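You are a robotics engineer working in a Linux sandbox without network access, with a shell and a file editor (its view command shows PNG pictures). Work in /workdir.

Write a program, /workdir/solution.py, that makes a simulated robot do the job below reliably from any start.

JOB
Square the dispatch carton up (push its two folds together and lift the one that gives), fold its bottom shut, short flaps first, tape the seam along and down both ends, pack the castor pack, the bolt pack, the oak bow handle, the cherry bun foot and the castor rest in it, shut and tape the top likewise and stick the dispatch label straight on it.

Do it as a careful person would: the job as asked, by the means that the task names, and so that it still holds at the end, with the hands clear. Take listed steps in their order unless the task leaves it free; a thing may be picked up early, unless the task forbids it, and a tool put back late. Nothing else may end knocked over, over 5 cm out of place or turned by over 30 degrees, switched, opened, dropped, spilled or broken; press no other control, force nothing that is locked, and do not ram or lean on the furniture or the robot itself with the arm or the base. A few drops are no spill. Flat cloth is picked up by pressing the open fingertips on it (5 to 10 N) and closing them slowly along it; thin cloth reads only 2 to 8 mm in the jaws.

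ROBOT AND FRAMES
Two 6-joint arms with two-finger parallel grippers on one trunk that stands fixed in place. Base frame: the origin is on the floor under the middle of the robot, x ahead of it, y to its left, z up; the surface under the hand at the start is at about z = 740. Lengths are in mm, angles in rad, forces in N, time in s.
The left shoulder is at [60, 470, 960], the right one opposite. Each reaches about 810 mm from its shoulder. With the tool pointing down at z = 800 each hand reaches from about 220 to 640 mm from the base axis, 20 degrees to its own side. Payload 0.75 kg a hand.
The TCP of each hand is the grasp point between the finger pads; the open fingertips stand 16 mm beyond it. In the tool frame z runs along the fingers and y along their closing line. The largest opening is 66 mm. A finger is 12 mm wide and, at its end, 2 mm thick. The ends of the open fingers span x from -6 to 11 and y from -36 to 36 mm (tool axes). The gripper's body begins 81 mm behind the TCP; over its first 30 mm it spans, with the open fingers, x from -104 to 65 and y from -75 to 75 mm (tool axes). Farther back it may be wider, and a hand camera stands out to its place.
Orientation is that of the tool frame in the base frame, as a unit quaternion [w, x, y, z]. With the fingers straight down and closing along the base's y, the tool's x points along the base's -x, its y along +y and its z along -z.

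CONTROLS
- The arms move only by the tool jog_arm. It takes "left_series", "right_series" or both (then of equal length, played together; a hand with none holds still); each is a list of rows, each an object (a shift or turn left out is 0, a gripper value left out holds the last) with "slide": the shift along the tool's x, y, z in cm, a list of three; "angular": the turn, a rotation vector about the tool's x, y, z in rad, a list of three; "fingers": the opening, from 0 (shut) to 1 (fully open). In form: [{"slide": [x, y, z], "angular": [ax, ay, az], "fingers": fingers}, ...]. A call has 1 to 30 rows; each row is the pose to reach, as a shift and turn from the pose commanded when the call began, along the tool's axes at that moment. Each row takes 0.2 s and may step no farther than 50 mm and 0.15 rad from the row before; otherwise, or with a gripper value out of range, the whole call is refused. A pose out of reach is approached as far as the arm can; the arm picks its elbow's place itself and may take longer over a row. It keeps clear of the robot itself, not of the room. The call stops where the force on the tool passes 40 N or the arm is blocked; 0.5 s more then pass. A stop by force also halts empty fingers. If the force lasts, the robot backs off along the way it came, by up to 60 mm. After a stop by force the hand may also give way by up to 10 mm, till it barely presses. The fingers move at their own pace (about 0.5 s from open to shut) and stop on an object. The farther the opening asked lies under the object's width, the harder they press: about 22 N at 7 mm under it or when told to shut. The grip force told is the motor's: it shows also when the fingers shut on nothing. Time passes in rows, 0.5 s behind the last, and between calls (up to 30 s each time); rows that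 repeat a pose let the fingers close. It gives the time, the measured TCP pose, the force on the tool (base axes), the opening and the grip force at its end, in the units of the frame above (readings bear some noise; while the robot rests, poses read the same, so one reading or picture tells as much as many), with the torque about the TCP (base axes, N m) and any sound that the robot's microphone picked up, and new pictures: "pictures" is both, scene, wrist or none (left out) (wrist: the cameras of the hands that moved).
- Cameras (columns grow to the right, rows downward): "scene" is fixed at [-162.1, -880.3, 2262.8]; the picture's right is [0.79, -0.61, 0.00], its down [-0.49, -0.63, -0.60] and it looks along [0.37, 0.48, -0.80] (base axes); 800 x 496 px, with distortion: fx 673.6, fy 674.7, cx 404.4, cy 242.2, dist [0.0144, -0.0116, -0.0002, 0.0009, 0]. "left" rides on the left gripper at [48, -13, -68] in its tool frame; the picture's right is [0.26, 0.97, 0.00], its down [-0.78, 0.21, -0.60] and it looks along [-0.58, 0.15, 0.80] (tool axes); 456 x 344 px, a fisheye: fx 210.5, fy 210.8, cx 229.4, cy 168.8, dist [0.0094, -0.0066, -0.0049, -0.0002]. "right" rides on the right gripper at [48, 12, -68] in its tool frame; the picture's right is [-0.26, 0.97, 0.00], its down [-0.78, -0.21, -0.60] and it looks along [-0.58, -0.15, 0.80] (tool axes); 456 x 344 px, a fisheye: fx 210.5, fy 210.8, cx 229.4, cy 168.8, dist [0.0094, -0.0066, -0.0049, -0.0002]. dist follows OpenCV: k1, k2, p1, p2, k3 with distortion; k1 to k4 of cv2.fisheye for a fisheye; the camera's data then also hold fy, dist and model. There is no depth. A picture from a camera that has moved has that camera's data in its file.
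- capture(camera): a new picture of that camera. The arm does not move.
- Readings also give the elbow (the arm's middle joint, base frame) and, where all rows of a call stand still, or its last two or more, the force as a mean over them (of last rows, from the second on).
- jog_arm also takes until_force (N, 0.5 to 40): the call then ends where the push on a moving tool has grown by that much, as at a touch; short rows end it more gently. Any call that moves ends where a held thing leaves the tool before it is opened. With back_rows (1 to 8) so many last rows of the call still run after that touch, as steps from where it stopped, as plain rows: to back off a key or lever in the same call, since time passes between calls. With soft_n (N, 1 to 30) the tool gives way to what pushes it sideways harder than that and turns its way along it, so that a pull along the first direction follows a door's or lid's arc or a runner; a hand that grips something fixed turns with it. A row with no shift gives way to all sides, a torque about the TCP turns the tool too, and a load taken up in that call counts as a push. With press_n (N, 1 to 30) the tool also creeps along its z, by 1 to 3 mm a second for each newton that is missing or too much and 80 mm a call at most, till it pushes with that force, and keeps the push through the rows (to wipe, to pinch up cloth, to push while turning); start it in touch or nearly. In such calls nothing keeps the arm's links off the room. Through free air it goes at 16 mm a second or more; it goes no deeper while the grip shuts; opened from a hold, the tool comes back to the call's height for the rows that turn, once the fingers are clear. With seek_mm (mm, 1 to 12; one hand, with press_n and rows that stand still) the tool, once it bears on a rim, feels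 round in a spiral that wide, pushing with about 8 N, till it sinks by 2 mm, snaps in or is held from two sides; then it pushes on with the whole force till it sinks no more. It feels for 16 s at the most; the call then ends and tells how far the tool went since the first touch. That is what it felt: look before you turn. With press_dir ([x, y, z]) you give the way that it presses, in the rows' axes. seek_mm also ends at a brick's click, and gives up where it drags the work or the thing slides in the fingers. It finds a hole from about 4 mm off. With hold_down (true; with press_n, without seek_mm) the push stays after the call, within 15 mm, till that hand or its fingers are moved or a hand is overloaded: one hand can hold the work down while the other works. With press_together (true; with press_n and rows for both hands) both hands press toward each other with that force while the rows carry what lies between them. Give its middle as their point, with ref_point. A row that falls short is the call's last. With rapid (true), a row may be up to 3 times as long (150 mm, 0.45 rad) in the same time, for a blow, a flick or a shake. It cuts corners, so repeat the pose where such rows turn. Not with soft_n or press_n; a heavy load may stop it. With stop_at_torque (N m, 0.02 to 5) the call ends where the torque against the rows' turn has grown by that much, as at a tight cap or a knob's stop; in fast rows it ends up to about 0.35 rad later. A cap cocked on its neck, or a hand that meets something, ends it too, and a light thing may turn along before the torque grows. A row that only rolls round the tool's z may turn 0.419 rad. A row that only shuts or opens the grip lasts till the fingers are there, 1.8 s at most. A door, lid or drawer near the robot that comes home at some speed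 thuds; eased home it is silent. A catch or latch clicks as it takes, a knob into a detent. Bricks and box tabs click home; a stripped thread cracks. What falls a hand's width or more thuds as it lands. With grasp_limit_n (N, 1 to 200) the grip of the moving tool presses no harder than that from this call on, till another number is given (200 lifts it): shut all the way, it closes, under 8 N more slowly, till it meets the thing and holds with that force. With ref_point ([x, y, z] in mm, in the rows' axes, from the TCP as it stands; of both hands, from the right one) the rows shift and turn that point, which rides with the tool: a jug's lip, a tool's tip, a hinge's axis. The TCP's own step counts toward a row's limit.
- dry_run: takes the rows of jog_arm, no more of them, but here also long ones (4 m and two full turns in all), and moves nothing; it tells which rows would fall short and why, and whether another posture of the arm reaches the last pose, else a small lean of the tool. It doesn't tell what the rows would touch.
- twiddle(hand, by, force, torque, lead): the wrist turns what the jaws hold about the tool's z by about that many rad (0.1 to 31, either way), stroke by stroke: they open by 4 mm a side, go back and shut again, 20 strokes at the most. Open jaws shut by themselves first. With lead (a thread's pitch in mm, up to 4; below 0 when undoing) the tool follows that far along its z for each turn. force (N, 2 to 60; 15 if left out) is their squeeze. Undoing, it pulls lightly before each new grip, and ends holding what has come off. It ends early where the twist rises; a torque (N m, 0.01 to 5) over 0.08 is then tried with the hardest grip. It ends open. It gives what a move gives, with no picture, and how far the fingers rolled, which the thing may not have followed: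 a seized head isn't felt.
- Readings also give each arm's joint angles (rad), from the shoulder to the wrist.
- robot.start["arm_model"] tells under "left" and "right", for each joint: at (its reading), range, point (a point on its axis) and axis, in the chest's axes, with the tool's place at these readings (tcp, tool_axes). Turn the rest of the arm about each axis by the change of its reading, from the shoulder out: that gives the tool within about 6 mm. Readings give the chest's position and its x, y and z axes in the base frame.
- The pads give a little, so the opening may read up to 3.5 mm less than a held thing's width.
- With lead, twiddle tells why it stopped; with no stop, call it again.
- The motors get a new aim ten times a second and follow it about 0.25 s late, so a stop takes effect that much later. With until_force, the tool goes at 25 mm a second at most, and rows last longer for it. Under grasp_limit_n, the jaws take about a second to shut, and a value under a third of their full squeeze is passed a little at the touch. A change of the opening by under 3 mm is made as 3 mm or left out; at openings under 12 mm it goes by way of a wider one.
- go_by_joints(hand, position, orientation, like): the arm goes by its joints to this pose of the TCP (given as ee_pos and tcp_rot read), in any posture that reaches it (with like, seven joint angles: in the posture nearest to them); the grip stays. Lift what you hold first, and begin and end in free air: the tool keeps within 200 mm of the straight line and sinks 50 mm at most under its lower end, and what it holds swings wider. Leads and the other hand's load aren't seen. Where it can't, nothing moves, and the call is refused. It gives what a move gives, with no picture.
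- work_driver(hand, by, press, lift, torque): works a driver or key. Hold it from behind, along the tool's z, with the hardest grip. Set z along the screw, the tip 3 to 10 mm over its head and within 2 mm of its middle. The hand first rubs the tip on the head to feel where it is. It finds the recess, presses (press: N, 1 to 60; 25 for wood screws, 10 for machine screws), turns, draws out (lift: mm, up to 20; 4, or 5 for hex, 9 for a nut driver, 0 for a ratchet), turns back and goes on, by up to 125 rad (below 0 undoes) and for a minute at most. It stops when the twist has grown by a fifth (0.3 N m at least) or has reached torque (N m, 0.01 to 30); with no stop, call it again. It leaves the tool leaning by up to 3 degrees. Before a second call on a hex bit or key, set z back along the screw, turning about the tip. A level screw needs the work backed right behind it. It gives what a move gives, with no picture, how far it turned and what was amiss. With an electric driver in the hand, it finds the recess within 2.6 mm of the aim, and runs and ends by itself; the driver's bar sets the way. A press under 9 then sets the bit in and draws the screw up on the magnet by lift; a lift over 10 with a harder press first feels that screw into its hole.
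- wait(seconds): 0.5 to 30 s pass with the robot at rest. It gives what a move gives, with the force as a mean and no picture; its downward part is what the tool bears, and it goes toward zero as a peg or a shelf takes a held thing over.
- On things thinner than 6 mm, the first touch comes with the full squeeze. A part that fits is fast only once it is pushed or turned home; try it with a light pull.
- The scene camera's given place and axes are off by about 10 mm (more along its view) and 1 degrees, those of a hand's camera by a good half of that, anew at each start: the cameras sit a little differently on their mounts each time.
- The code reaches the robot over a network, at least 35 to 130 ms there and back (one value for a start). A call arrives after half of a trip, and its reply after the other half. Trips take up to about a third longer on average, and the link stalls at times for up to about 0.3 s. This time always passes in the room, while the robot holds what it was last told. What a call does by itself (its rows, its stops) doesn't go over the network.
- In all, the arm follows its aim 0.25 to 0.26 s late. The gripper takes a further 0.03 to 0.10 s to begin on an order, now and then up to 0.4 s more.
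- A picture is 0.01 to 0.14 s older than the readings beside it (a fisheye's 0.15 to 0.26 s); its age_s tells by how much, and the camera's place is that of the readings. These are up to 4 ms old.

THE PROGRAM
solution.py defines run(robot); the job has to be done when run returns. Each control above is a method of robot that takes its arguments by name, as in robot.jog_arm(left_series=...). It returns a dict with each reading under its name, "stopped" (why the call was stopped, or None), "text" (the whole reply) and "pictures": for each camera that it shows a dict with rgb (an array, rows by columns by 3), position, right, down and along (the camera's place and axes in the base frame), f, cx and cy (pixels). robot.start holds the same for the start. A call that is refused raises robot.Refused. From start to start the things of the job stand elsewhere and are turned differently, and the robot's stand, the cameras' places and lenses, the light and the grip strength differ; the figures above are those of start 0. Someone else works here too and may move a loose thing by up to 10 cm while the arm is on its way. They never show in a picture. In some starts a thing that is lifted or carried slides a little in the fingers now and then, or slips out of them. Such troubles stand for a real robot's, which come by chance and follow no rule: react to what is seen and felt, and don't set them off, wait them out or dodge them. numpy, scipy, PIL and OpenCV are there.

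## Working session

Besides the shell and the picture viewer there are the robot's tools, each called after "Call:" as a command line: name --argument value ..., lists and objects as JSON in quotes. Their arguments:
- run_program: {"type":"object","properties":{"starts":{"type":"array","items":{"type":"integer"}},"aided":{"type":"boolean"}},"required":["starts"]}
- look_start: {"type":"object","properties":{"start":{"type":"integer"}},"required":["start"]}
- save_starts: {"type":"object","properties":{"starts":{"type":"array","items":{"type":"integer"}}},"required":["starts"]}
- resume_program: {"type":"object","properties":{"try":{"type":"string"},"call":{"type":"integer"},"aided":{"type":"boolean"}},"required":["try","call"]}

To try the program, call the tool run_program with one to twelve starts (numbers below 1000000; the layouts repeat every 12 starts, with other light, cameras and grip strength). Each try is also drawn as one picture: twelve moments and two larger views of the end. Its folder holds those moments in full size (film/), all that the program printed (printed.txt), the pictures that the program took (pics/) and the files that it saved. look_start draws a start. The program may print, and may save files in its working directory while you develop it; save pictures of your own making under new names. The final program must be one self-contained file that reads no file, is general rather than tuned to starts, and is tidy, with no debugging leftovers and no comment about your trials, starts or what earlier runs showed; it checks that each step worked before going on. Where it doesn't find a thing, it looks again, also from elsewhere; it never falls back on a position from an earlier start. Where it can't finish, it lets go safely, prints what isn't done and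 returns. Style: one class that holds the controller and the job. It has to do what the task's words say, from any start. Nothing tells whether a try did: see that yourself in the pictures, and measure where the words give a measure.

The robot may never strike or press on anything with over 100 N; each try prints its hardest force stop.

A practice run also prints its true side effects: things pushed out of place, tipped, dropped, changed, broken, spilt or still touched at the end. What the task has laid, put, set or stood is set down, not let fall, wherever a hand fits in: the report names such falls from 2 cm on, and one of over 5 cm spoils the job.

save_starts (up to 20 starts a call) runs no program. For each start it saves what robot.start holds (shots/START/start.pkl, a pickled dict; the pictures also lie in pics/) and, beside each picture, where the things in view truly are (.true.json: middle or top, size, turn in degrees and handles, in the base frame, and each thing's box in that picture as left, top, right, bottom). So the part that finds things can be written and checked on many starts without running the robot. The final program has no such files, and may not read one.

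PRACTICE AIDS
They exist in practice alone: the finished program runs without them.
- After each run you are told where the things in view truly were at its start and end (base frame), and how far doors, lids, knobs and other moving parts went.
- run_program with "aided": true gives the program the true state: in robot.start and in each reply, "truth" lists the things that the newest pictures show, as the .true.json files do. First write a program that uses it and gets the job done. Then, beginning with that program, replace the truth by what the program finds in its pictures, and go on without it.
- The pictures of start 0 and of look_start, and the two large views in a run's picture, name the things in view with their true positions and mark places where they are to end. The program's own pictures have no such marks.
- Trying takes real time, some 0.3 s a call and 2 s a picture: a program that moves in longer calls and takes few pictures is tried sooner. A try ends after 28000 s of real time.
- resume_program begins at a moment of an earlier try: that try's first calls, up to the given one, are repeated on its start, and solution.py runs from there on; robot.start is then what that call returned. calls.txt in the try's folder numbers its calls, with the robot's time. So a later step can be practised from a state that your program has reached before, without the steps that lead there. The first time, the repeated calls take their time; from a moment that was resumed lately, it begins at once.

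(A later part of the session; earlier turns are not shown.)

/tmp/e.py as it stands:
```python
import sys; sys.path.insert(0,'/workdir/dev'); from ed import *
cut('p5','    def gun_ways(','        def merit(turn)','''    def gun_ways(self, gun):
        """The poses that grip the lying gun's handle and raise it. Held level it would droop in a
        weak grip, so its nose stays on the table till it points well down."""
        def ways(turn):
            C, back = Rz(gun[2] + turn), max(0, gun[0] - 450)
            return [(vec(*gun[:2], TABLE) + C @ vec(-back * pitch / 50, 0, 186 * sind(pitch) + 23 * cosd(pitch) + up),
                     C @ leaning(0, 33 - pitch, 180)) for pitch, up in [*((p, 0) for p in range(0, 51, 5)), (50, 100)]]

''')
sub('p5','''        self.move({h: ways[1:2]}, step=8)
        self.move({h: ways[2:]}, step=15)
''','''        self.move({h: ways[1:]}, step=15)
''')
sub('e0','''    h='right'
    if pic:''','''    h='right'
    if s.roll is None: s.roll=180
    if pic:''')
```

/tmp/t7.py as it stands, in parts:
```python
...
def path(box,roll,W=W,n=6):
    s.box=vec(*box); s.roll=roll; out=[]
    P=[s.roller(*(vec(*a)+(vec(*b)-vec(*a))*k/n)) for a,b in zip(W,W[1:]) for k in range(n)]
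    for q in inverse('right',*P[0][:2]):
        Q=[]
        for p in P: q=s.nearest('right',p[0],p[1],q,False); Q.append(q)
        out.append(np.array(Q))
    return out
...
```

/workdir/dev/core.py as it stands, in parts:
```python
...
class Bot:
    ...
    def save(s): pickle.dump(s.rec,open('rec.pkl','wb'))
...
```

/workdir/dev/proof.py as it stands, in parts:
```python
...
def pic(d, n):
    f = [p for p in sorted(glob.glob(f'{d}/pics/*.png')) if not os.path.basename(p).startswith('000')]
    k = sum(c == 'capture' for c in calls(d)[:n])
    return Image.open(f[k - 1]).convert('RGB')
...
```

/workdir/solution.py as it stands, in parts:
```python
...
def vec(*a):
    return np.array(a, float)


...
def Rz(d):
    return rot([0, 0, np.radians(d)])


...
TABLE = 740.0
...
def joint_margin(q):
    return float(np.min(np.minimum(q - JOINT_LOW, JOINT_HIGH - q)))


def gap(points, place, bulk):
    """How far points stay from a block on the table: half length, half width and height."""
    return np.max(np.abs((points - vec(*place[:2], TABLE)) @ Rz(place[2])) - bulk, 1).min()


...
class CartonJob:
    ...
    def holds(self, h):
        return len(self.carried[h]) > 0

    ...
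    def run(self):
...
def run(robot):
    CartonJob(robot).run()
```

View /tmp/s95.png

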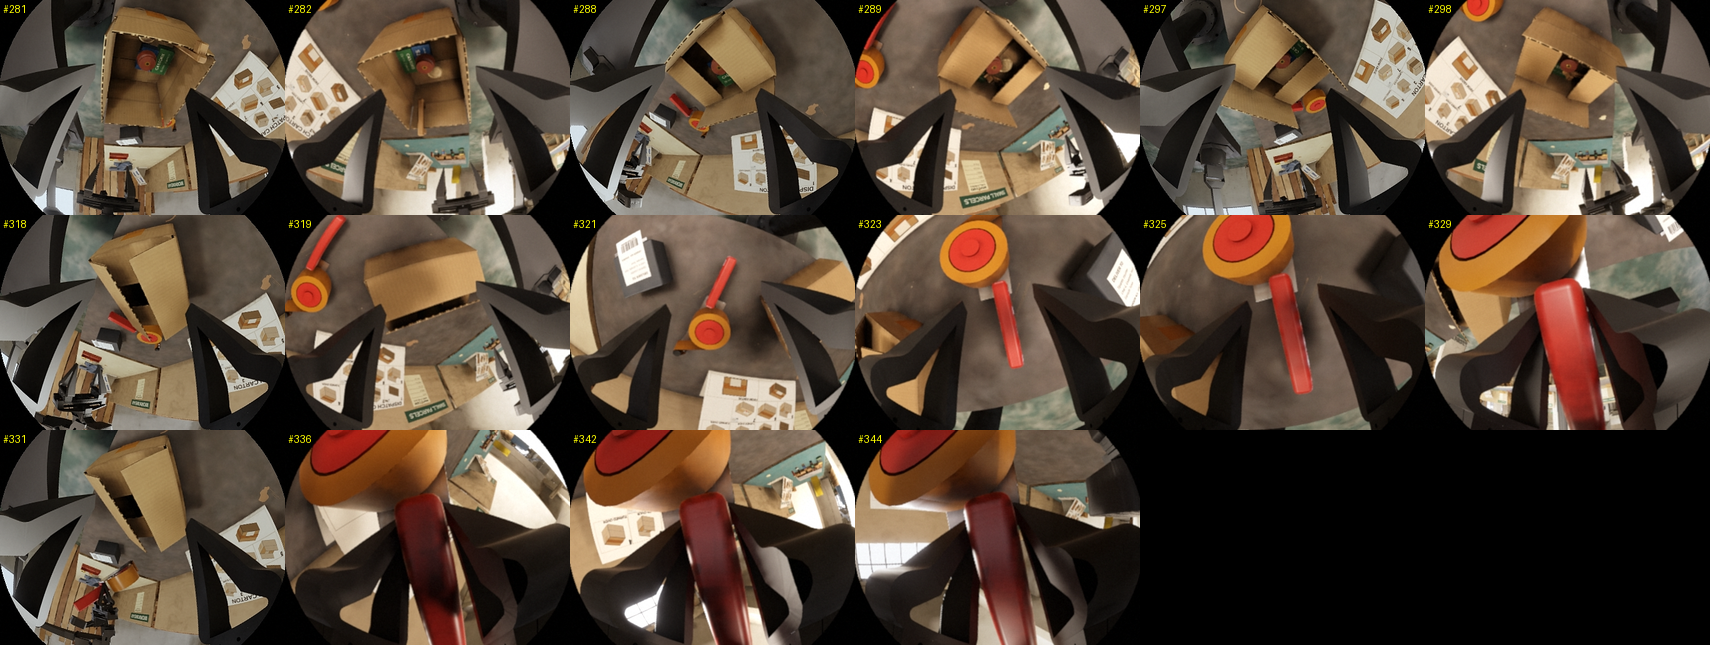

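View /tmp/s95b.png

```text
The path /tmp/s95b.png does not exist. Please provide a valid path.
```

View /workdir/runs/108_start95/film.png

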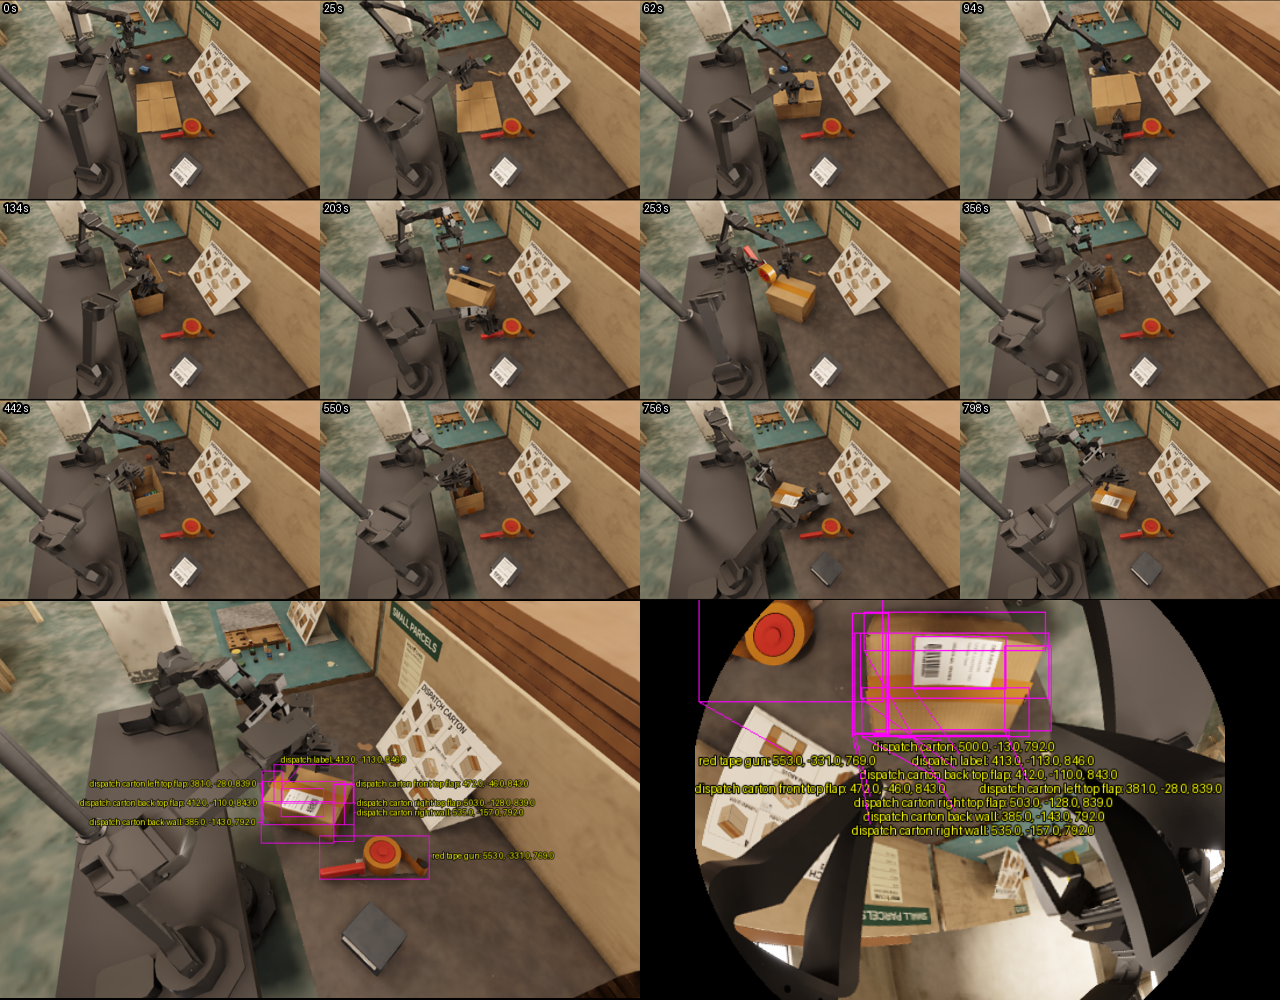

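```bash
cd /workdir && ls runs/108_start95/pics | grep -E '^2(2|3)' | grep png; python3 - <<'E'
from PIL import Image
import glob
fs=[glob.glob(f'/workdir/runs/108_start95/pics/{n}_*.png')[0] for n in ('226','231','237','238') if glob.glob(f'/workdir/runs/108_start95/pics/{n}_*.png')]
print(fs)
E
cat dev/strip.py
```

```text
220_left.png
222_left.png
224_left.png
230_right.png
[]
"""strip.py OUT RUN from to : the program's pictures between two calls"""
import sys; sys.path.insert(0,'/workdir/dev')
from proof import *
d,a,b=sys.argv[2],int(sys.argv[3]),int(sys.argv[4])
ns=[i+1 for i,k in enumerate(calls(d)) if k=='capture' and a<=i+1<=b]
W,H,C=285,215,6
M=Image.new('RGB',(C*W,-(-len(ns)//C)*H))
for k,n in enumerate(ns):
    im=pic(d,n).resize((W,H),Image.LANCZOS); ImageDraw.Draw(im).text((3,3),f'#{n}',fill=(255,255,0)); M.paste(im,(k%C*W,k//C*H))
M.save(sys.argv[1])
```

```bash
cd /workdir && python3 - <<'E'
import sys; sys.path.insert(0,'/workdir/dev')
from proof import *
d='runs/108_start95'
M=Image.new('RGB',(1824,1376))
for k,n in enumerate((226,231,237,238)):
    im=pic(d,n).resize((912,688),Image.LANCZOS); ImageDraw.Draw(im).text((3,3),f'#{n}',fill=(255,255,0)); M.paste(im,(k%2*912,k//2*688))
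M.save('/tmp/s95b.png')
E
```

```text
(no output)
```

View /tmp/s95b.png

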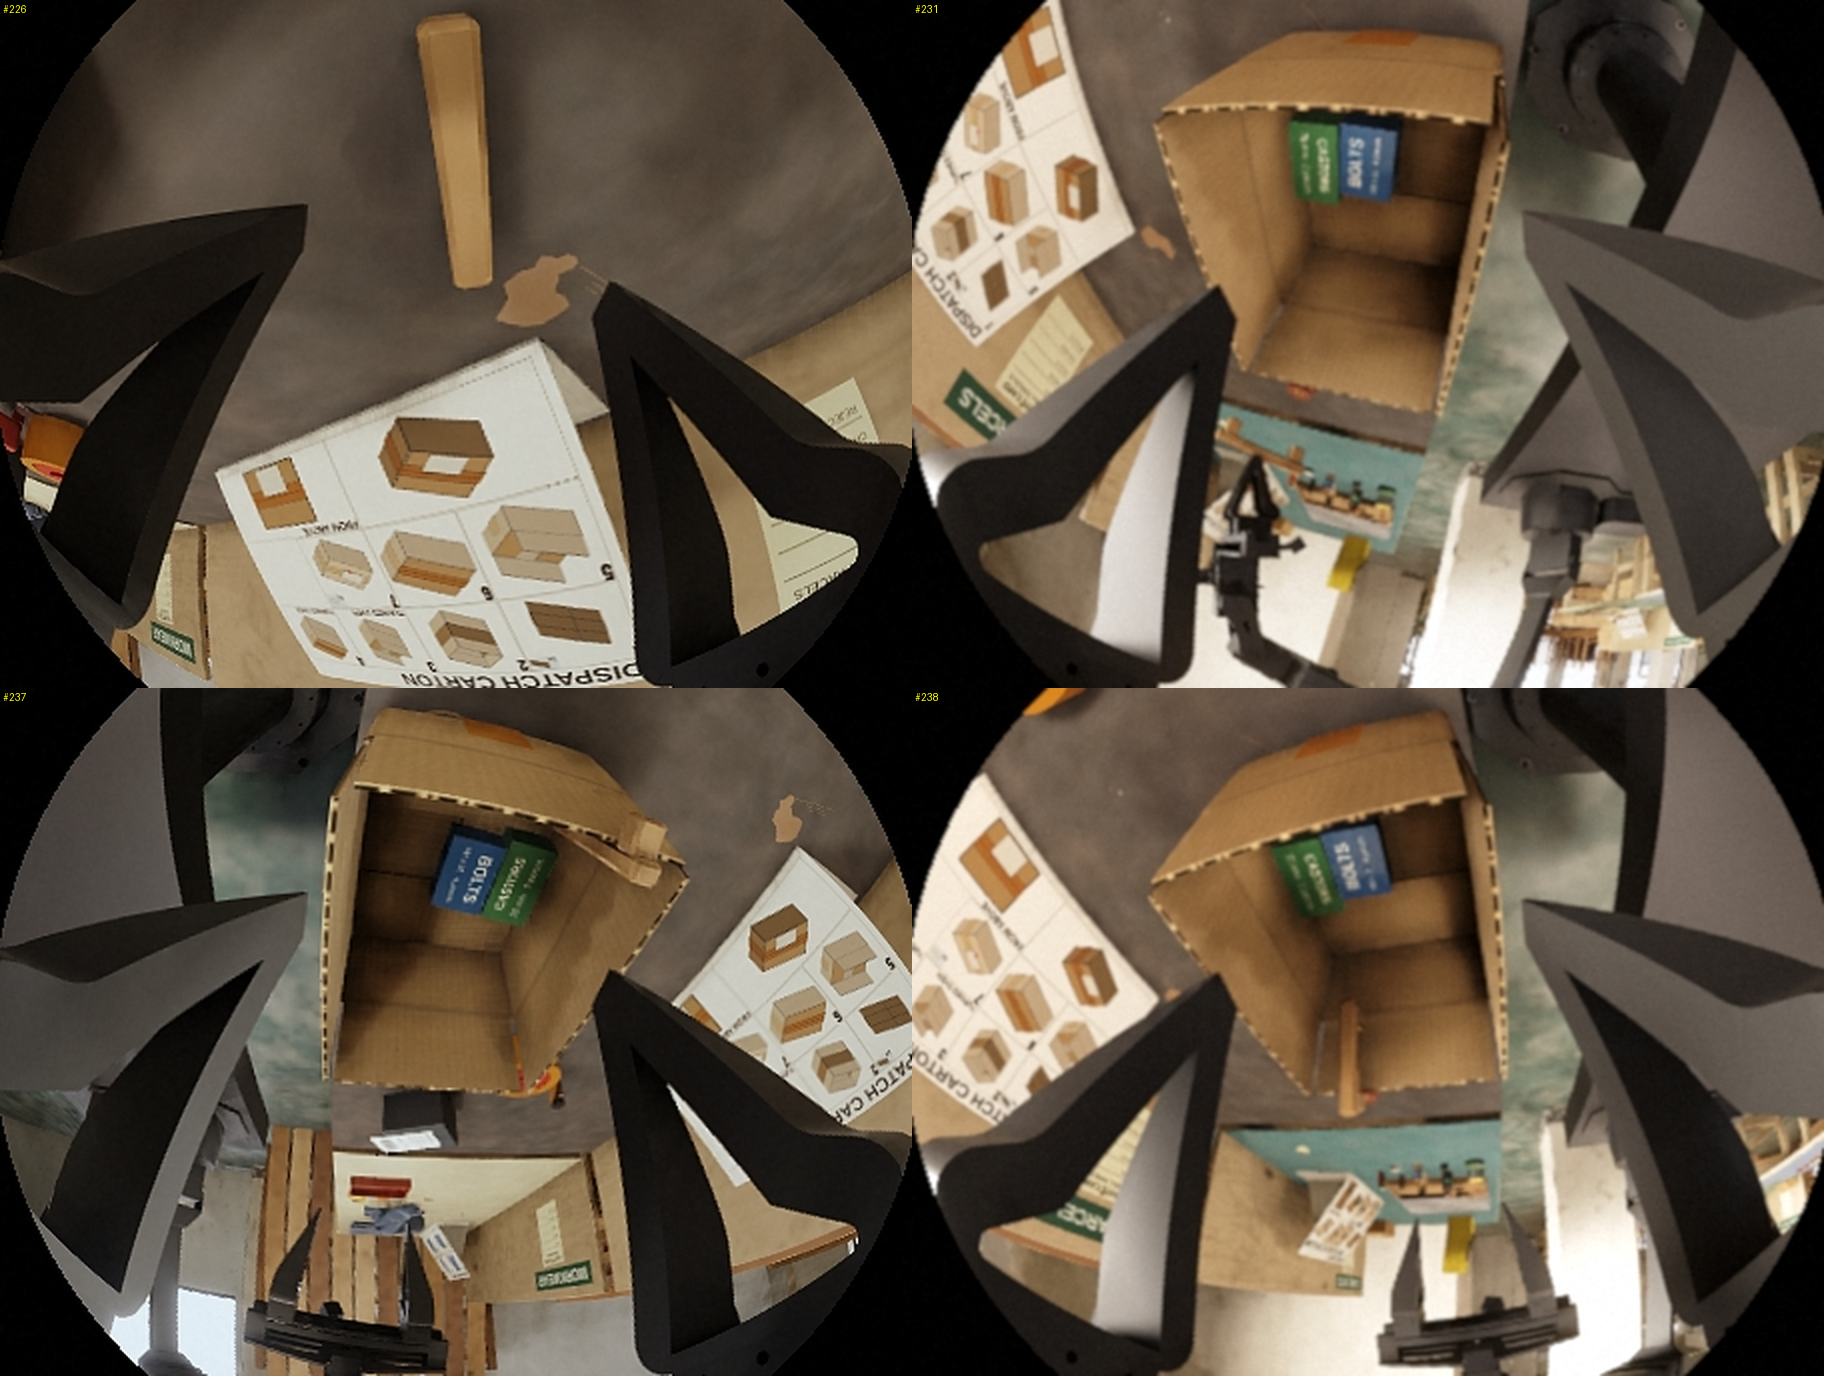

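```bash
cd /workdir && cat dev/mall; cat dev/mock.py | head -150; cat dev/zdev.py | head -80; ls dev; cat dev/e.py dev/e0.py
```

```text
#!/bin/bash
cd /workdir; for k in ${@:-0 1 2 3 4 5 6 7 8 9 10 11}; do echo -n "$k "; python3 dev/mock.py $k | tail -1; done
"""mock.py START | mock.py RUNDIR CALL : kinematics only"""
import sys,os,pickle,json,glob,numpy as np
sys.path.insert(0,'/workdir'); import solution as S
from scipy.spatial.transform import Rotation as Rot
class Refused(Exception): pass
class Mock:
    mock=True; Refused=Refused
    def __init__(s,a):
        k=a[0] if len(a)==1 else str(int(a[0].rstrip('/').split('start')[-1].split('_')[0])%12)
        s.layout=int(k); s.start=pickle.load(open(f'/workdir/shots/{k}/start.pkl','rb')); s.pics=s.start['pictures']
        s.start['truth']=list({t['name']:t for f in glob.glob(f'/workdir/shots/{k}/pics/*.true.json') for t in json.load(open(f))['things']}.values())
        s.cmd={}; s.seat={}
        for h in S.HANDS:
            p,R=s.pose(h); c=s.pics[h]; s.seat[h]=(R.T@(c['position']-p),R.T@np.array([c['right'],c['down'],c['along']]).T)
        if len(a)>1: f=f'{a[0]}/snaps/{a[1]}.pkl'; open('/workdir/dev/resume.txt','a').write(f+'\n'); sn=pickle.load(open(f,'rb')); s.start={**sn[0],'pictures':{}}
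        s.now=dict(s.start); s.cmd={h:s.pose(h) for h in S.HANDS}
        if len(a)>1: s.cmd=dict(sn[1]['sent'])
    def pose(s,h):
        w,x,y,z=s.start[h+'_tcp_rot']; return np.array(s.start[h+'_ee_pos']),Rot.from_quat([x,y,z,w]).as_matrix()
    def put(s,h,p,R,q=None):
        q=S.CartonJob.nearest(h,p,R,np.delete(np.array(s.now[h+'_joint angles']),2) if q is None else q,False)
        x,y,z,w=Rot.from_matrix(R).as_quat(); s.now.update({h+'_ee_pos':list(p),h+'_tcp_rot':[w,x,y,z],h+'_joint angles':list(np.insert(q,2,0))})
    def out(s,dt,**k): s.now['t']+=dt; return {**s.now,'stopped':None,'text':'','pictures':{},'heard':'rip, snap',**k}
    def jog_arm(s,**a):
        for h in S.HANDS:
            rows=a.get(h+'_series')
            if not rows: continue
            assert len(rows)<=30; n=len(rows); p0,R0=last=s.cmd[h]
            for r in rows:
                p,R=p0+R0@np.array(r['slide'])*10,R0@S.rot(r['angular'])
                assert S.norm(p-last[0])<=50 and S.norm(S.rotvec(R@last[1].T))<=.15; last=p,R; s.put(h,p,R); s.now[h+'_grip_width']=r['fingers']*66
            s.cmd[h]=last
        return s.out(.2*n+.6)
    def go_by_joints(s,hand,position,orientation,like):
        w,x,y,z=orientation; s.cmd[hand]=np.array(position),Rot.from_quat([x,y,z,w]).as_matrix(); s.put(hand,*s.cmd[hand],np.delete(np.array(like),2)); return s.out(2)
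    def wait(s,seconds): return s.out(seconds)
    def capture(s,camera):
        c=dict(s.pics[camera])
        if camera in s.cmd:
            p,R=s.cmd[camera]; c['position']=p+R@s.seat[camera][0]; c['right'],c['down'],c['along']=(R@s.seat[camera][1]).T
        return {'stopped':None,'text':'','pictures':{camera:c}}
a=[os.path.abspath(sys.argv[1]),sys.argv[2]] if len(sys.argv)>2 else sys.argv[1:]
m=Mock(a); os.makedirs('/tmp/mock',exist_ok=True); os.chdir('/tmp/mock'); S.run(m)
t=open('log.txt').read(); print(*[l for l in t.split('\n') if 'Traceback' in l or '!!' in l][:3],t.split('\n')[-2])

import pickle, os, sys, traceback, time
np.set_printoptions(precision=1, suppress=True, linewidth=200)
GUNS={k:(t['centre'][0]-38,t['centre'][1]-18,t['yaw']) for k,t in pickle.load(open('/workdir/dev/guns.pkl','rb')).items()}
class Dev(CartonJob):
    mock=property(lambda s:type(s.robot).__name__=='Mock')
    def T(s): return {k:t for k,t in s.truth.items() if t['t']==s.now['t']}
    def ang(s):
        T=s.T(); return next((T[k]['now'] if k!='back wall' else 180-T[k]['now'] for k in('left wall','right wall','back wall') if k in T),-1)
    def __init__(s,robot):
        s.n=0; s.f=open('log.txt','w'); s.rec=[]; s.quiet=False; s.vn=0; s.robot=robot; s.now=dict(robot.start); s.truth={}
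        if s.now['t']>0:
            sn=[pickle.load(open(f,'rb')) for f in open('/workdir/dev/resume.txt').read().split()[-6:][::-1]]
            d=lambda x:abs(x[0]['t']-s.now['t'])+sum(norm(vec(*x[0][h+'_ee_pos'])-s.now[h+'_ee_pos']) for h in HANDS)
            sn=min(sn,key=d); s.contact={h:np.zeros(3) for h in HANDS}; s.rack=0.; s.spots={}; s.heard=[]; s.flaws=[]; s.packed=0; s.__dict__.update({k:v for k,v in sn[1].items() if k not in('rim','bulk')}); s.packed=s.packed or {}; s.gun_grip=s.gun_grip if s.gun_grip is None else np.r_[s.gun_grip,0][:5]; s.P('resumed',s.n,round(d(sn),1))
        else: super().__init__(robot)
        s.upd(robot.start)
    def upd(s,r):
        for t in r.get('truth') or []:
            k=t['name'].replace('dispatch ','').replace('carton ',''); o=s.truth.get(k)
            if o and 'now' not in t and k!='inside' and s.now['t']-o['t']<9 and norm(vec(*t['centre'])-o['centre'])>12 and min(norm(s.pose(h)[0]-c) for h in HANDS for c in (t['centre'],o['centre']))>(260 if k=='carton' else 110) and not(k in[i.name for i in ITEMS] and norm(vec(*t['centre'][:2])-s.box[:2])<150): s.P('  MOVED',s.n,k,o['centre'],t['centre'])
            s.truth[k]=dict(t,t=s.now['t'])
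    def joints(s,h): return s.plan[h] if s.mock and h in s.plan else super().joints(h)
    def fit_box(s,*a,**k):
        if s.mock: s.former=None; return True
        return super().fit_box(*a,**k)
    def bare_spots(s):
        r=super().bare_spots(); return 0 if s.mock else r
    def measure_gun(s,*a,**k):
        if not s.mock: return super().measure_gun(*a,**k)
        p,R=s.pose('right'); return s.on_box(p+R@s.gun[0])
    def measure_label(s): return (0,0) if s.mock else super().measure_label()
    def label_skew(s):
        try: return super().label_skew()
        except Trouble:
            if s.mock: return 0
            raise
    def let_go(s):
        s.P('Traceback',*[f'{f.name}:{f.lineno}' for f in traceback.extract_tb(sys.exc_info()[2])],repr(sys.exc_info()[1])); super().let_go()
    def pick(s,item):
        s.item=item.grip; super().pick(item)
    def fit_item(s,cams,item,x,*a):
        if not s.mock:
            r=super().fit_item(cams,item,x,*a); t=s.T().get(item.name)
            if t and r[1]>.55 and len(cams)==1: s.P('   item',s.n,item.name[:8],r[0],'q%.2f'%r[1],'err',r[0][:2]-t['centre'][:2],'%.1f'%wrap(r[0][2]-t['yaw'],180))
            return r
        t=s.truth[item.name]; return s.__dict__.get('pulled',{}).get(item.name,vec(*t['centre'][:2],t['yaw'])),1
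    def locate(s,cams,model,x,*a):
        if not s.mock: return super().locate(cams,model,x,*a)
        if model is gun_solids: return vec(*GUNS.get(s.layout,(450,-360,0))),1
        if model is flat_solids: return x,1
        t=s.truth['label']; return vec(*t['centre'][:2],t['yaw']+90),1
    layout=property(lambda s:s.robot.layout)
    def calibrate(s):
        if not s.mock:
            f=super().calibrate(); s.P('cal',f,*[np.degrees(x) for x in s.offset.values()]); return f
        b=s.truth['front bottom flap']; a=wrap(heading(b['axis'])-90,180); return vec(*(vec(*b['centre'])+Rz(a)@X*94)[:2],a)
    @property
    def tb(s):
        try: s._tb=s.truebox()
        except Exception: pass
        return s.__dict__.get('_tb',s.box)
    def pull_closer(s,item,spot,far):
        r=super().pull_closer(item,spot,far); s.__dict__.setdefault('pulled',{})[item.name]=r; return r
    def width(s,h): return max(super().width(h),22 if h=='right' else s.__dict__.get('item',0)) if s.mock else super().width(h)
    def truebox(s):
        if s.mock: return s.box
        T=s.T(); c=vec(*T['carton']['centre'][:2]); a=Rz(T['carton']['yaw'])@X; hd=s.box[2]+wrap(heading(a)-s.box[2],180); n=(Rz(hd)@Y)[:2]
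        w=[vec(*T[k]['centre'][:2]) for k in('left wall','right wall','back wall') if k in T]
        n=n*np.sign((w[0]-c)@n); m=c+87*n
        if 'back wall' in T: m=(c+T['back wall']['centre'][:2])/2
        return vec(*(m+s.gauge),hd)
    gauge=vec(0,0)
    def snap(s):
        if s.mock: return
        d={k:v for k,v in s.__dict__.items() if k not in('robot','f','rec','now') and not callable(v)}
        os.makedirs('snaps',exist_ok=True); pickle.dump(({k:v for k,v in s.now.items() if k!='pictures'},d),open('snaps/%d.pkl'%s.n,'wb'))
    def P(s,*a): print(*a,file=s.f,flush=True)
    def call(s,name,**a):
        r=super().call(name,**a); s.n+=1; s.upd(r); s.rec.append({k:v for k,v in r.items() if k!='pictures'})
L
core.py
cuts.py
e.py
e0.py
e1.py
e_drop.py
e_dry.py
e_full.py
e_gun.py
e_leaf.py
e_run.py
e_tape.py
e_x.py
ed.py
end.py
film.py
final.py
fit1.py
fit2.py
fitk.py
guns.pkl
last.py
lat.py
lay.py
leaf.py
lg
lib.py
mall
mk.sh
mock.py
mont.py
moves.py
p0.py
p1.py
p2.py
p3.py
p4.py
p5.py
p6.py
p7.py
p8.py
proof.py
rec.py
resume.txt
scan.py
strip.py
sum
tgun.py
tl
tsurvey.py
vlib.py
zdev.py
def exp(s):
    s.run()

    def init_job(self): pass
    def showgun(s,tag): G(s,tag,False)
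    def showfit(s,cams,model,best):
        if s.mock: return
        s.P('   fit',s.n,best[0],'q%.2f'%best[1],'err',best[0][:3]-s.truebox() if 'carton' in s.T() and any(k+' wall' in s.T() for k in('left','right','back')) else None,*[fit([c],model,best[0],TAN,vec(30,30,10,.1))[0][:3]-best[0][:3] for c in cams if len(cams)>1])
def see(s,tag):
    s.call('capture',camera='scene'); s.show(tag)
def G(s,tag,pic=True):
    h='right'
    if s.roll is None: s.roll=180
    if pic: s.call('capture',camera='scene')
    g=s.truth.get('red tape gun',dict(centre=(0,0,0),handles=[(1,1,1)])); p,R=s.pose(h); c=R.T@(vec(*g['centre'])-p); k=R.T@(vec(*g['handles'][0])-p)
    tb=s.tb
    d=c-k; u=unit(d*vec(1,0,1)); tw=np.degrees(np.arctan2(-d[1],norm(d[[0,2]])))-10.8
    ut=u*cosd(tw)-Y*sind(tw); vt=-Y*cosd(tw)-u*sind(tw); rt=k+236*ut-33*vt
    s.snap(); B=Rz(-s.box[2]); m=B@(p+R@s.gun[0]-vec(*s.box[:2],TABLE+s.rim)) if hasattr(s,'gun') else ''
    s.P(s.n,tag,'g%.0f tw%.1f'%(np.degrees(np.arctan2(u[0],u[2])),tw),'true',(Rz(-tb[2])@(vec(*g['handles'][0])+R@(rt-k)-vec(*tb[:2],TABLE+s.rim))).round(),'model',np.round(m) if len(m) else '','F',B@s.force(h))
    if s.mock: u=vec(sind(67),0,cosd(67)); rt=180*u+33*Y
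    return rt, np.column_stack([u,-Y,np.cross(u,-Y)])
def IT(s):
    try: b=s.truebox()
    except Exception: return 'no box'
    S=Rz(b[2]); return ' | '.join(f"{n.split()[-1][0]+n[0]} {(S.T@(vec(*t['centre'])-vec(*b[:2],TABLE))).round().astype(int).tolist()} y{wrap(t['yaw']-b[2],180):.0f} t{t['tilt']}" for n,t in s.T().items() if n in [i.name for i in ITEMS] and norm(vec(*t['centre'][:2])-s.box[:2])<150)
def LB(s,tag,pic=True):
    if pic: s.call('capture',camera='scene')
    t=s.T().get('label'); b=s.tb; B=Rz(-s.box[2]); o=vec(*s.box[:2],TABLE+s.rim)
    s.P(s.n,tag,*[f'{h[0]} {(B@(s.tip(h)-o)).round()} F{(B@s.force(h)).round()}' for h in HANDS],'label',t and ((Rz(-b[2])@(vec(*t['centre'])-vec(*b[:2],TABLE+s.rim))).round(),round(wrap(t['yaw']+90-b[2],180)),t['tilt']))
def ITS(s):
    if s.mock: return ''
    s.call('capture',camera='scene'); a=IT(s)
    if 'ho' not in a: s.call('capture',camera='left'); a=IT(s)
    return a+' tip %s'%(s.on_box(s.tip('left'))+s.rim*Z).round()+' F%s'%(Rz(-s.box[2])@s.force('left')).round()
```

```bash
cd /workdir && cat dev/mk.sh; grep -n "def gap" -A12 dev/p0.py; grep -n "class Item" -A32 dev/p0.py; grep -n "def leaning" -A8 dev/p0.py; grep -n "def finger" -A10 dev/p?.py; grep -n "HAND_OUTLINE" dev/p0.py; grep -n "def is_at" -A30 dev/p4.py; sed -n 80,140p dev/zdev.py
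```

```text
#!/bin/bash
cd /workdir/dev; cat p?.py e0.py ${1:-e.py} zdev.py > ../solution.py; python3 -m py_compile ../solution.py && echo ok
144:def gap(points, place, bulk):
145-    """How far points stay from a block on the table: half length, half width and height."""
146-    return np.max(np.abs((points - vec(*place[:2], TABLE)) @ Rz(place[2])) - bulk, 1).min()
147-
148-
149-def at_tip(p, R, *rest):
150-    """Waypoint that puts the fingertips, not the TCP, at p."""
151-    return (p - TIP * R[:, 2], R, *rest)
152-
153-
154-# ---------------------------------------------------------------- pictures
155-
156-def project(cam, points):
345:class Item(NamedTuple):
346-    """A thing to pack: its solids, its colour, its width in the fingers, its place in the carton
347-    (along, across), the hand's lean that keeps it between the short flaps, how far across it is
348-    then shoved to make room, and the item that it stands on."""
349-    name: str
350-    shape: list
351-    tint: tuple
352-    grip: float
353-    place: tuple
354-    lean: float = 12
355-    shoved_to: float = 0
356-    on: str = ""
357-
358-    @property
359-    def size(self):
360-        return np.ptp(np.vstack(self.shape), axis=0)
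361-
362-    @property
363-    def round(self):
364-        return self.size[0] < 1.2 * self.size[1]
365-
366-    @property
367-    def boxy(self):
368-        return len(self.shape) == 1 and not self.round
369-
370-    @property
371-    def tipped(self):
372-        """A pack as it is on its other side, where a fall can leave it."""
373-        length, width, height = self.size
374-        return self._replace(shape=[block(length, height, width)], grip=height - 1)
375-
376-
377-# Tall things stay in the middle, since the short flaps dip into both ends when they are creased.
75:def leaning(head, lean, roll=0):
76-    """Tool tipped from straight down toward a heading; at roll 0 its camera is underneath."""
77-    return Rz(head) @ Ry(-lean) @ DOWN @ Rz(roll)
78-
79-
80-# ---------------------------------------------------------------- the arms
81-
82-HANDS = ("left", "right")
83-SIDE = {"left": 1, "right": -1}
dev/p0.py:406:def finger_edges():
dev/p0.py-407-    edges = []
dev/p0.py-408-    for s in (-1, 1):
dev/p0.py-409-        edges += [(vec(-1, 33 * s, 16), vec(7, 33 * s, 16), Z)] * 4
dev/p0.py-410-        edges += [(vec(-3, 33 * s, 16), vec(-12, 33 * s, -34), -X),
dev/p0.py-411-                  (vec(8, 35 * s, 16), vec(20, 46 * s, -34), vec(1, s, 0))]
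dev/p0.py-412-    return edge_points(edges, 2.6)
dev/p0.py-413-
dev/p0.py-414-
dev/p0.py:415:def finger_solids(opening):
dev/p0.py-416-    rings = [(17, -4, 9, 3), (-40, -14, 24, 17), (-52, -16, 28, 40), (-85, -20, 28, 40)]
dev/p0.py-417-    return [[(x, s * (opening / 2 + y), z) for z, x0, x1, thick in pair for x in (x0, x1) for y in (0, thick)]
dev/p0.py-418-            for s in (-1, 1) for pair in zip(rings, rings[1:])]
dev/p0.py-419-
dev/p0.py-420-
dev/p0.py-421-def flat_edges():
dev/p0.py-422-    """Outline of the flat carton about the middle of the wall that it lies on."""
dev/p0.py-423-    edges = [(vec(-45, 120, 3.5), vec(45, 120, 3.5), Y), (vec(-45, -290, 12), vec(45, -290, 12), -Y)]
dev/p0.py-424-    for s in (-1, 1):
dev/p0.py-425-        edges += [(vec(136 * s, -285, 13.5), vec(136 * s, -55, 13.5), s * X),
--
dev/p4.py:95:    def finger(self, point, R, opening=0, push=(0, 0, 0)):
dev/p4.py-96-        """Fingertips at a point of the standing carton's frame (along, across, up)."""
dev/p4.py-97-        S = Rz(self.box[2])
dev/p4.py-98-        return at_tip(vec(*self.box[:2], TABLE) + S @ vec(*point), S @ R, opening, S @ vec(*push))
dev/p4.py-99-
dev/p4.py-100-    def fold_short_flaps(self):
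dev/p4.py-101-        """Take both short flaps well past level, so that they spring back to it."""
dev/p4.py-102-        def at(angle, out=0, up=0, force=1):
dev/p4.py-103-            radius = np.interp(angle, [0, 90], [60, 48])
dev/p4.py-104-            along = LENGTH / 2 - radius * sind(angle) + 6 * cosd(angle) + out
dev/p4.py-105-            high = self.rim - 4 + radius * cosd(angle) + 6 * sind(angle) + up
92:HAND_OUTLINE = np.array([(x, y * s, z) for s in (-1, 1) for x, y, z in (
83:    def is_at(self, place, slack=20):
84-        return norm(self.box[:2] - place[:2]) < slack and abs(self.box[2] - place[2]) < slack / 2.5
85-
86-    def bring_to(self, place):
87-        for bearing in (110, 110, 100, 90, 90, 110):
88-            if not self.is_at(place):
89-                self.attempt(self.shift, place, bearing)
90-        if not self.is_at(place):
91-            raise Trouble("the carton could not be moved")
92-
93-    # ------------------------------------------------------------ flaps
94-
95-    def finger(self, point, R, opening=0, push=(0, 0, 0)):
96-        """Fingertips at a point of the standing carton's frame (along, across, up)."""
97-        S = Rz(self.box[2])
98-        return at_tip(vec(*self.box[:2], TABLE) + S @ vec(*point), S @ R, opening, S @ vec(*push))
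99-
100-    def fold_short_flaps(self):
101-        """Take both short flaps well past level, so that they spring back to it."""
102-        def at(angle, out=0, up=0, force=1):
103-            radius = np.interp(angle, [0, 90], [60, 48])
104-            along = LENGTH / 2 - radius * sind(angle) + 6 * cosd(angle) + out
105-            high = self.rim - 4 + radius * cosd(angle) + 6 * sind(angle) + up
106-            push = force * min(3.5, angle / 14)
107-            lean = np.interp(angle, [0, 90, 140, 160], [42, 32, 15, 3])
108-            return {h: self.finger((SIDE[h] * along, 0, high), leaning(90 + 90 * SIDE[h], lean, -135 * SIDE[h]), 0,
109-                                   (-SIDE[h] * push * cosd(angle), 0, -push * sind(angle))) for h in HANDS}
110-
111-        self.bring_to(MIDDLE)
112-        ways = [at(0, 35)] + [at(angle) for angle in range(0, 161, 10)]
113-        self.swing({h: [w[h] for w in ways] for h in HANDS})
        r=super().call(name,**a); s.n+=1; s.upd(r); s.rec.append({k:v for k,v in r.items() if k!='pictures'})
        extra=[l for l in r['text'].split('\n') if l and not l.startswith(('left_','right_','t:','chest')) and 'joints allow' not in l and 'stops so far' not in l]
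        if extra and name!='capture': s.P('  >>',s.n,' | '.join(extra)[:150])
        return r
    def as_view(s,h,pic):
        v=super().as_view(h,pic); v['truth']={k:t for k,t in s.truth.items() if t['t']==s.now['t']}; v['n']=s.n
        os.makedirs('views',exist_ok=True); pickle.dump((v,s.offset,s.mount),open('views/%03d_%s.pkl'%(s.n,h[0]),'wb'))
        return v
    def tr(s):
        T={k:t for k,t in s.truth.items() if t['t']==s.now['t']}; o=''
        if 'carton' in T: c=T['carton']; o+=f"C{c['centre']} y{c['yaw']} t{c['tilt']} "
        o+='a=%.1f '%s.ang()
        for k,t in sorted(T.items()):
            if 'now' in t and 'wall' not in k and abs(t['now'])>2: o+=''.join(w[0]+(w[1] if w in('back','bottom') else '') for w in k.split()[:2])+f"={t['now']:.0f} "
        return o.replace('.0','')
    def show(s,tag='',hs=()):
        o=f'[{s.n}] {tag} t={s.now["t"]:.1f} '+s.tr()
        for h in hs:
            h={'l':'left','r':'right'}[h[0]]
            p,R=s.pose(h); c,C=s.goal[h][:2]
            o+=f'\n    {h[0]} p={p} e={p-c} re={np.degrees(rotvec(R@C.T))} F={s.force(h)} g={s.width(h)}'
        s.P(o); s.snap()
    def play(s,*a,**k):
        super().play(*a,**k); ok=True
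        if s.mock: s.P('  mock',s.n,*[f'{h[0]}:{np.degrees(s.plan[h]).round().astype(int).tolist()} m{np.degrees(joint_margin(s.plan[h])):.0f}' for h in a[0]])
        if ok: s.rec[-1]['cmd']=dict(s.sent)
        s.snap()
        return ok
def logged(name):
    f=getattr(Dev,name)
    def g(s,*a,**k):
        r=f(s,*a,**k); s.show(name); return r
    setattr(Dev,name,g)
for name in 'square_up tumble shift fold_short_flaps fold_long_flaps seal pack label'.split(): logged(name)
def run(robot):
    s=Dev(robot); t=time.time()
    try: exp(s)
    except Exception: s.P('Traceback',*[f'{f.name}:{f.lineno}' for f in traceback.extract_tb(sys.exc_info()[2])],repr(sys.exc_info()[1]))
    s.P('real %.0f s, sim %.0f s'%(time.time()-t,s.now['t'])); pickle.dump(s.rec,open('rec.pkl','wb'))
```

```bash
cd /workdir && cat > dev/e_clear.py <<'E'
def exp(s):
    play0, pick0, swing0 = s.play, s.pick, s.swing
    st = {}
    def pick(item):
        pick0(item); p, R = s.goal['left'][:2]; spot = s.spots[item.name]
        st['pts'] = (np.vstack(item.shape) @ Rz(spot[2]).T + vec(*spot[:2], TABLE + 60) - p) @ R; st['name'] = item.name; st['n'] = 0
    def swing(ways, *a, **k):
        if 'pts' in st and s.holds('left'):
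            def play(paths, *a, **k):
                g = [gap(np.vstack([st['pts'],]) @ w[1].T + w[0], s.box, s.bulk) for w in paths['left']]
                print('  CL', st['name'][:8], 'min %.0f' % min(g), 'end %.0f' % g[-1], 'rows', len(g), end=';')
                r = play0(paths, *a, **k); print(' m%.0f' % np.degrees(joint_margin(s.plan['left'])), end=''); return r
            s.play = play
        try: return swing0(ways, *a, **k)
        finally: s.play = play0
    s.pick, s.swing = pick, swing
    s.run()
E
sh dev/mk.sh e_clear.py; for k in 0 1 2 3 4 5 6 7 8 9 10 11; do python3 dev/mock.py $k | tr '\n' ' ' | cut -c1-260; echo; done; cp keep/final_v2.py solution.py
```

```text
ok
  CL castor p min 29 end 29 rows 11; m37  CL bolt pac min 20 end 21 rows 8; m37  CL oak bow  min 26 end 26 rows 8; m37  CL cherry b min 26 end 26 rows 10; m37  CL castor r min 12 end 12 rows 11; m38The carton is packed, taped and labelled. real 14 s, sim 687 s

  CL castor p min 29 end 29 rows 10; m37  CL bolt pac min 19 end 21 rows 10; m37  CL oak bow  min 26 end 26 rows 12; m37  CL cherry b min 26 end 26 rows 11; m37  CL castor r min 7 end 12 rows 8; m38The carton is packed, taped and labelled. real 13 s, sim 707 s

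  CL castor p min 29 end 29 rows 14; m37  CL bolt pac min 19 end 21 rows 11; m37  CL oak bow  min 26 end 26 rows 8; m37  CL cherry b min 26 end 26 rows 9; m37  CL castor r min 11 end 12 rows 11; m38The carton is packed, taped and labelled. real 13 s, sim 671 s

  CL castor p min 25 end 25 rows 16; m37  CL bolt pac min 20 end 21 rows 8; m37  CL oak bow  min 26 end 26 rows 12; m37  CL cherry b min 26 end 26 rows 6; m37  CL castor r min 9 end 12 rows 10; m38The carton is packed, taped and labelled. real 13 s, sim 673 s 

  CL castor p min 29 end 29 rows 8; m37  CL bolt pac min 17 end 17 rows 10; m37  CL oak bow  min 26 end 26 rows 11; m37  CL cherry b min 26 end 26 rows 7; m37  CL castor r min 12 end 12 rows 9; m38The carton is packed, taped and labelled. real 13 s, sim 681 s 

  CL castor p min 29 end 29 rows 16; m37  CL bolt pac min 20 end 21 rows 14; m37  CL oak bow  min 26 end 26 rows 12; m37  CL cherry b min 26 end 26 rows 12; m37  CL castor r min 9 end 12 rows 10; m38The carton is packed, taped and labelled. real 14 s, sim 681 

  CL castor p min 25 end 25 rows 21; m37  CL bolt pac min 20 end 21 rows 9; m37  CL oak bow  min 23 end 26 rows 9; m37  CL cherry b min 26 end 26 rows 12; m37  CL castor r min 10 end 12 rows 9; m38The carton is packed, taped and labelled. real 13 s, sim 690 s 

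  CL castor p min 29 end 29 rows 10; m37  CL bolt pac min 21 end 21 rows 7; m37  CL oak bow  min 26 end 26 rows 14; m37  CL cherry b min 26 end 26 rows 8; m37  CL castor r min 7 end 12 rows 8; m38The carton is packed, taped and labelled. real 13 s, sim 675 s 

  CL castor p min 25 end 25 rows 10; m37  CL bolt pac min 20 end 21 rows 14; m37  CL oak bow  min 26 end 26 rows 15; m37  CL cherry b min 26 end 26 rows 13; m37  CL castor r min 8 end 12 rows 10; m38The carton is packed, taped and labelled. real 13 s, sim 715 

  CL castor p min 25 end 25 rows 16; m37  CL bolt pac min 21 end 21 rows 12; m37  CL oak bow  min 26 end 26 rows 12; m37  CL cherry b min 26 end 26 rows 8; m37  CL castor r min 6 end 12 rows 8; m38The carton is packed, taped and labelled. real 13 s, sim 699 s 

  CL castor p min 25 end 25 rows 8; m37  CL bolt pac min 21 end 21 rows 14; m37  CL oak bow  min 19 end 26 rows 12; m37  CL cherry b min 26 end 26 rows 7; m37  CL castor r min 11 end 12 rows 12; m38The carton is packed, taped and labelled. real 13 s, sim 680 s

  CL castor p min 25 end 25 rows 16; m37  CL bolt pac min 21 end 21 rows 8; m37  CL oak bow  min 25 end 25 rows 7; m37  CL cherry b min 26 end 26 rows 12; m37  CL castor r min 8 end 12 rows 8; m38The carton is packed, taped and labelled. real 13 s, sim 684 s 
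```

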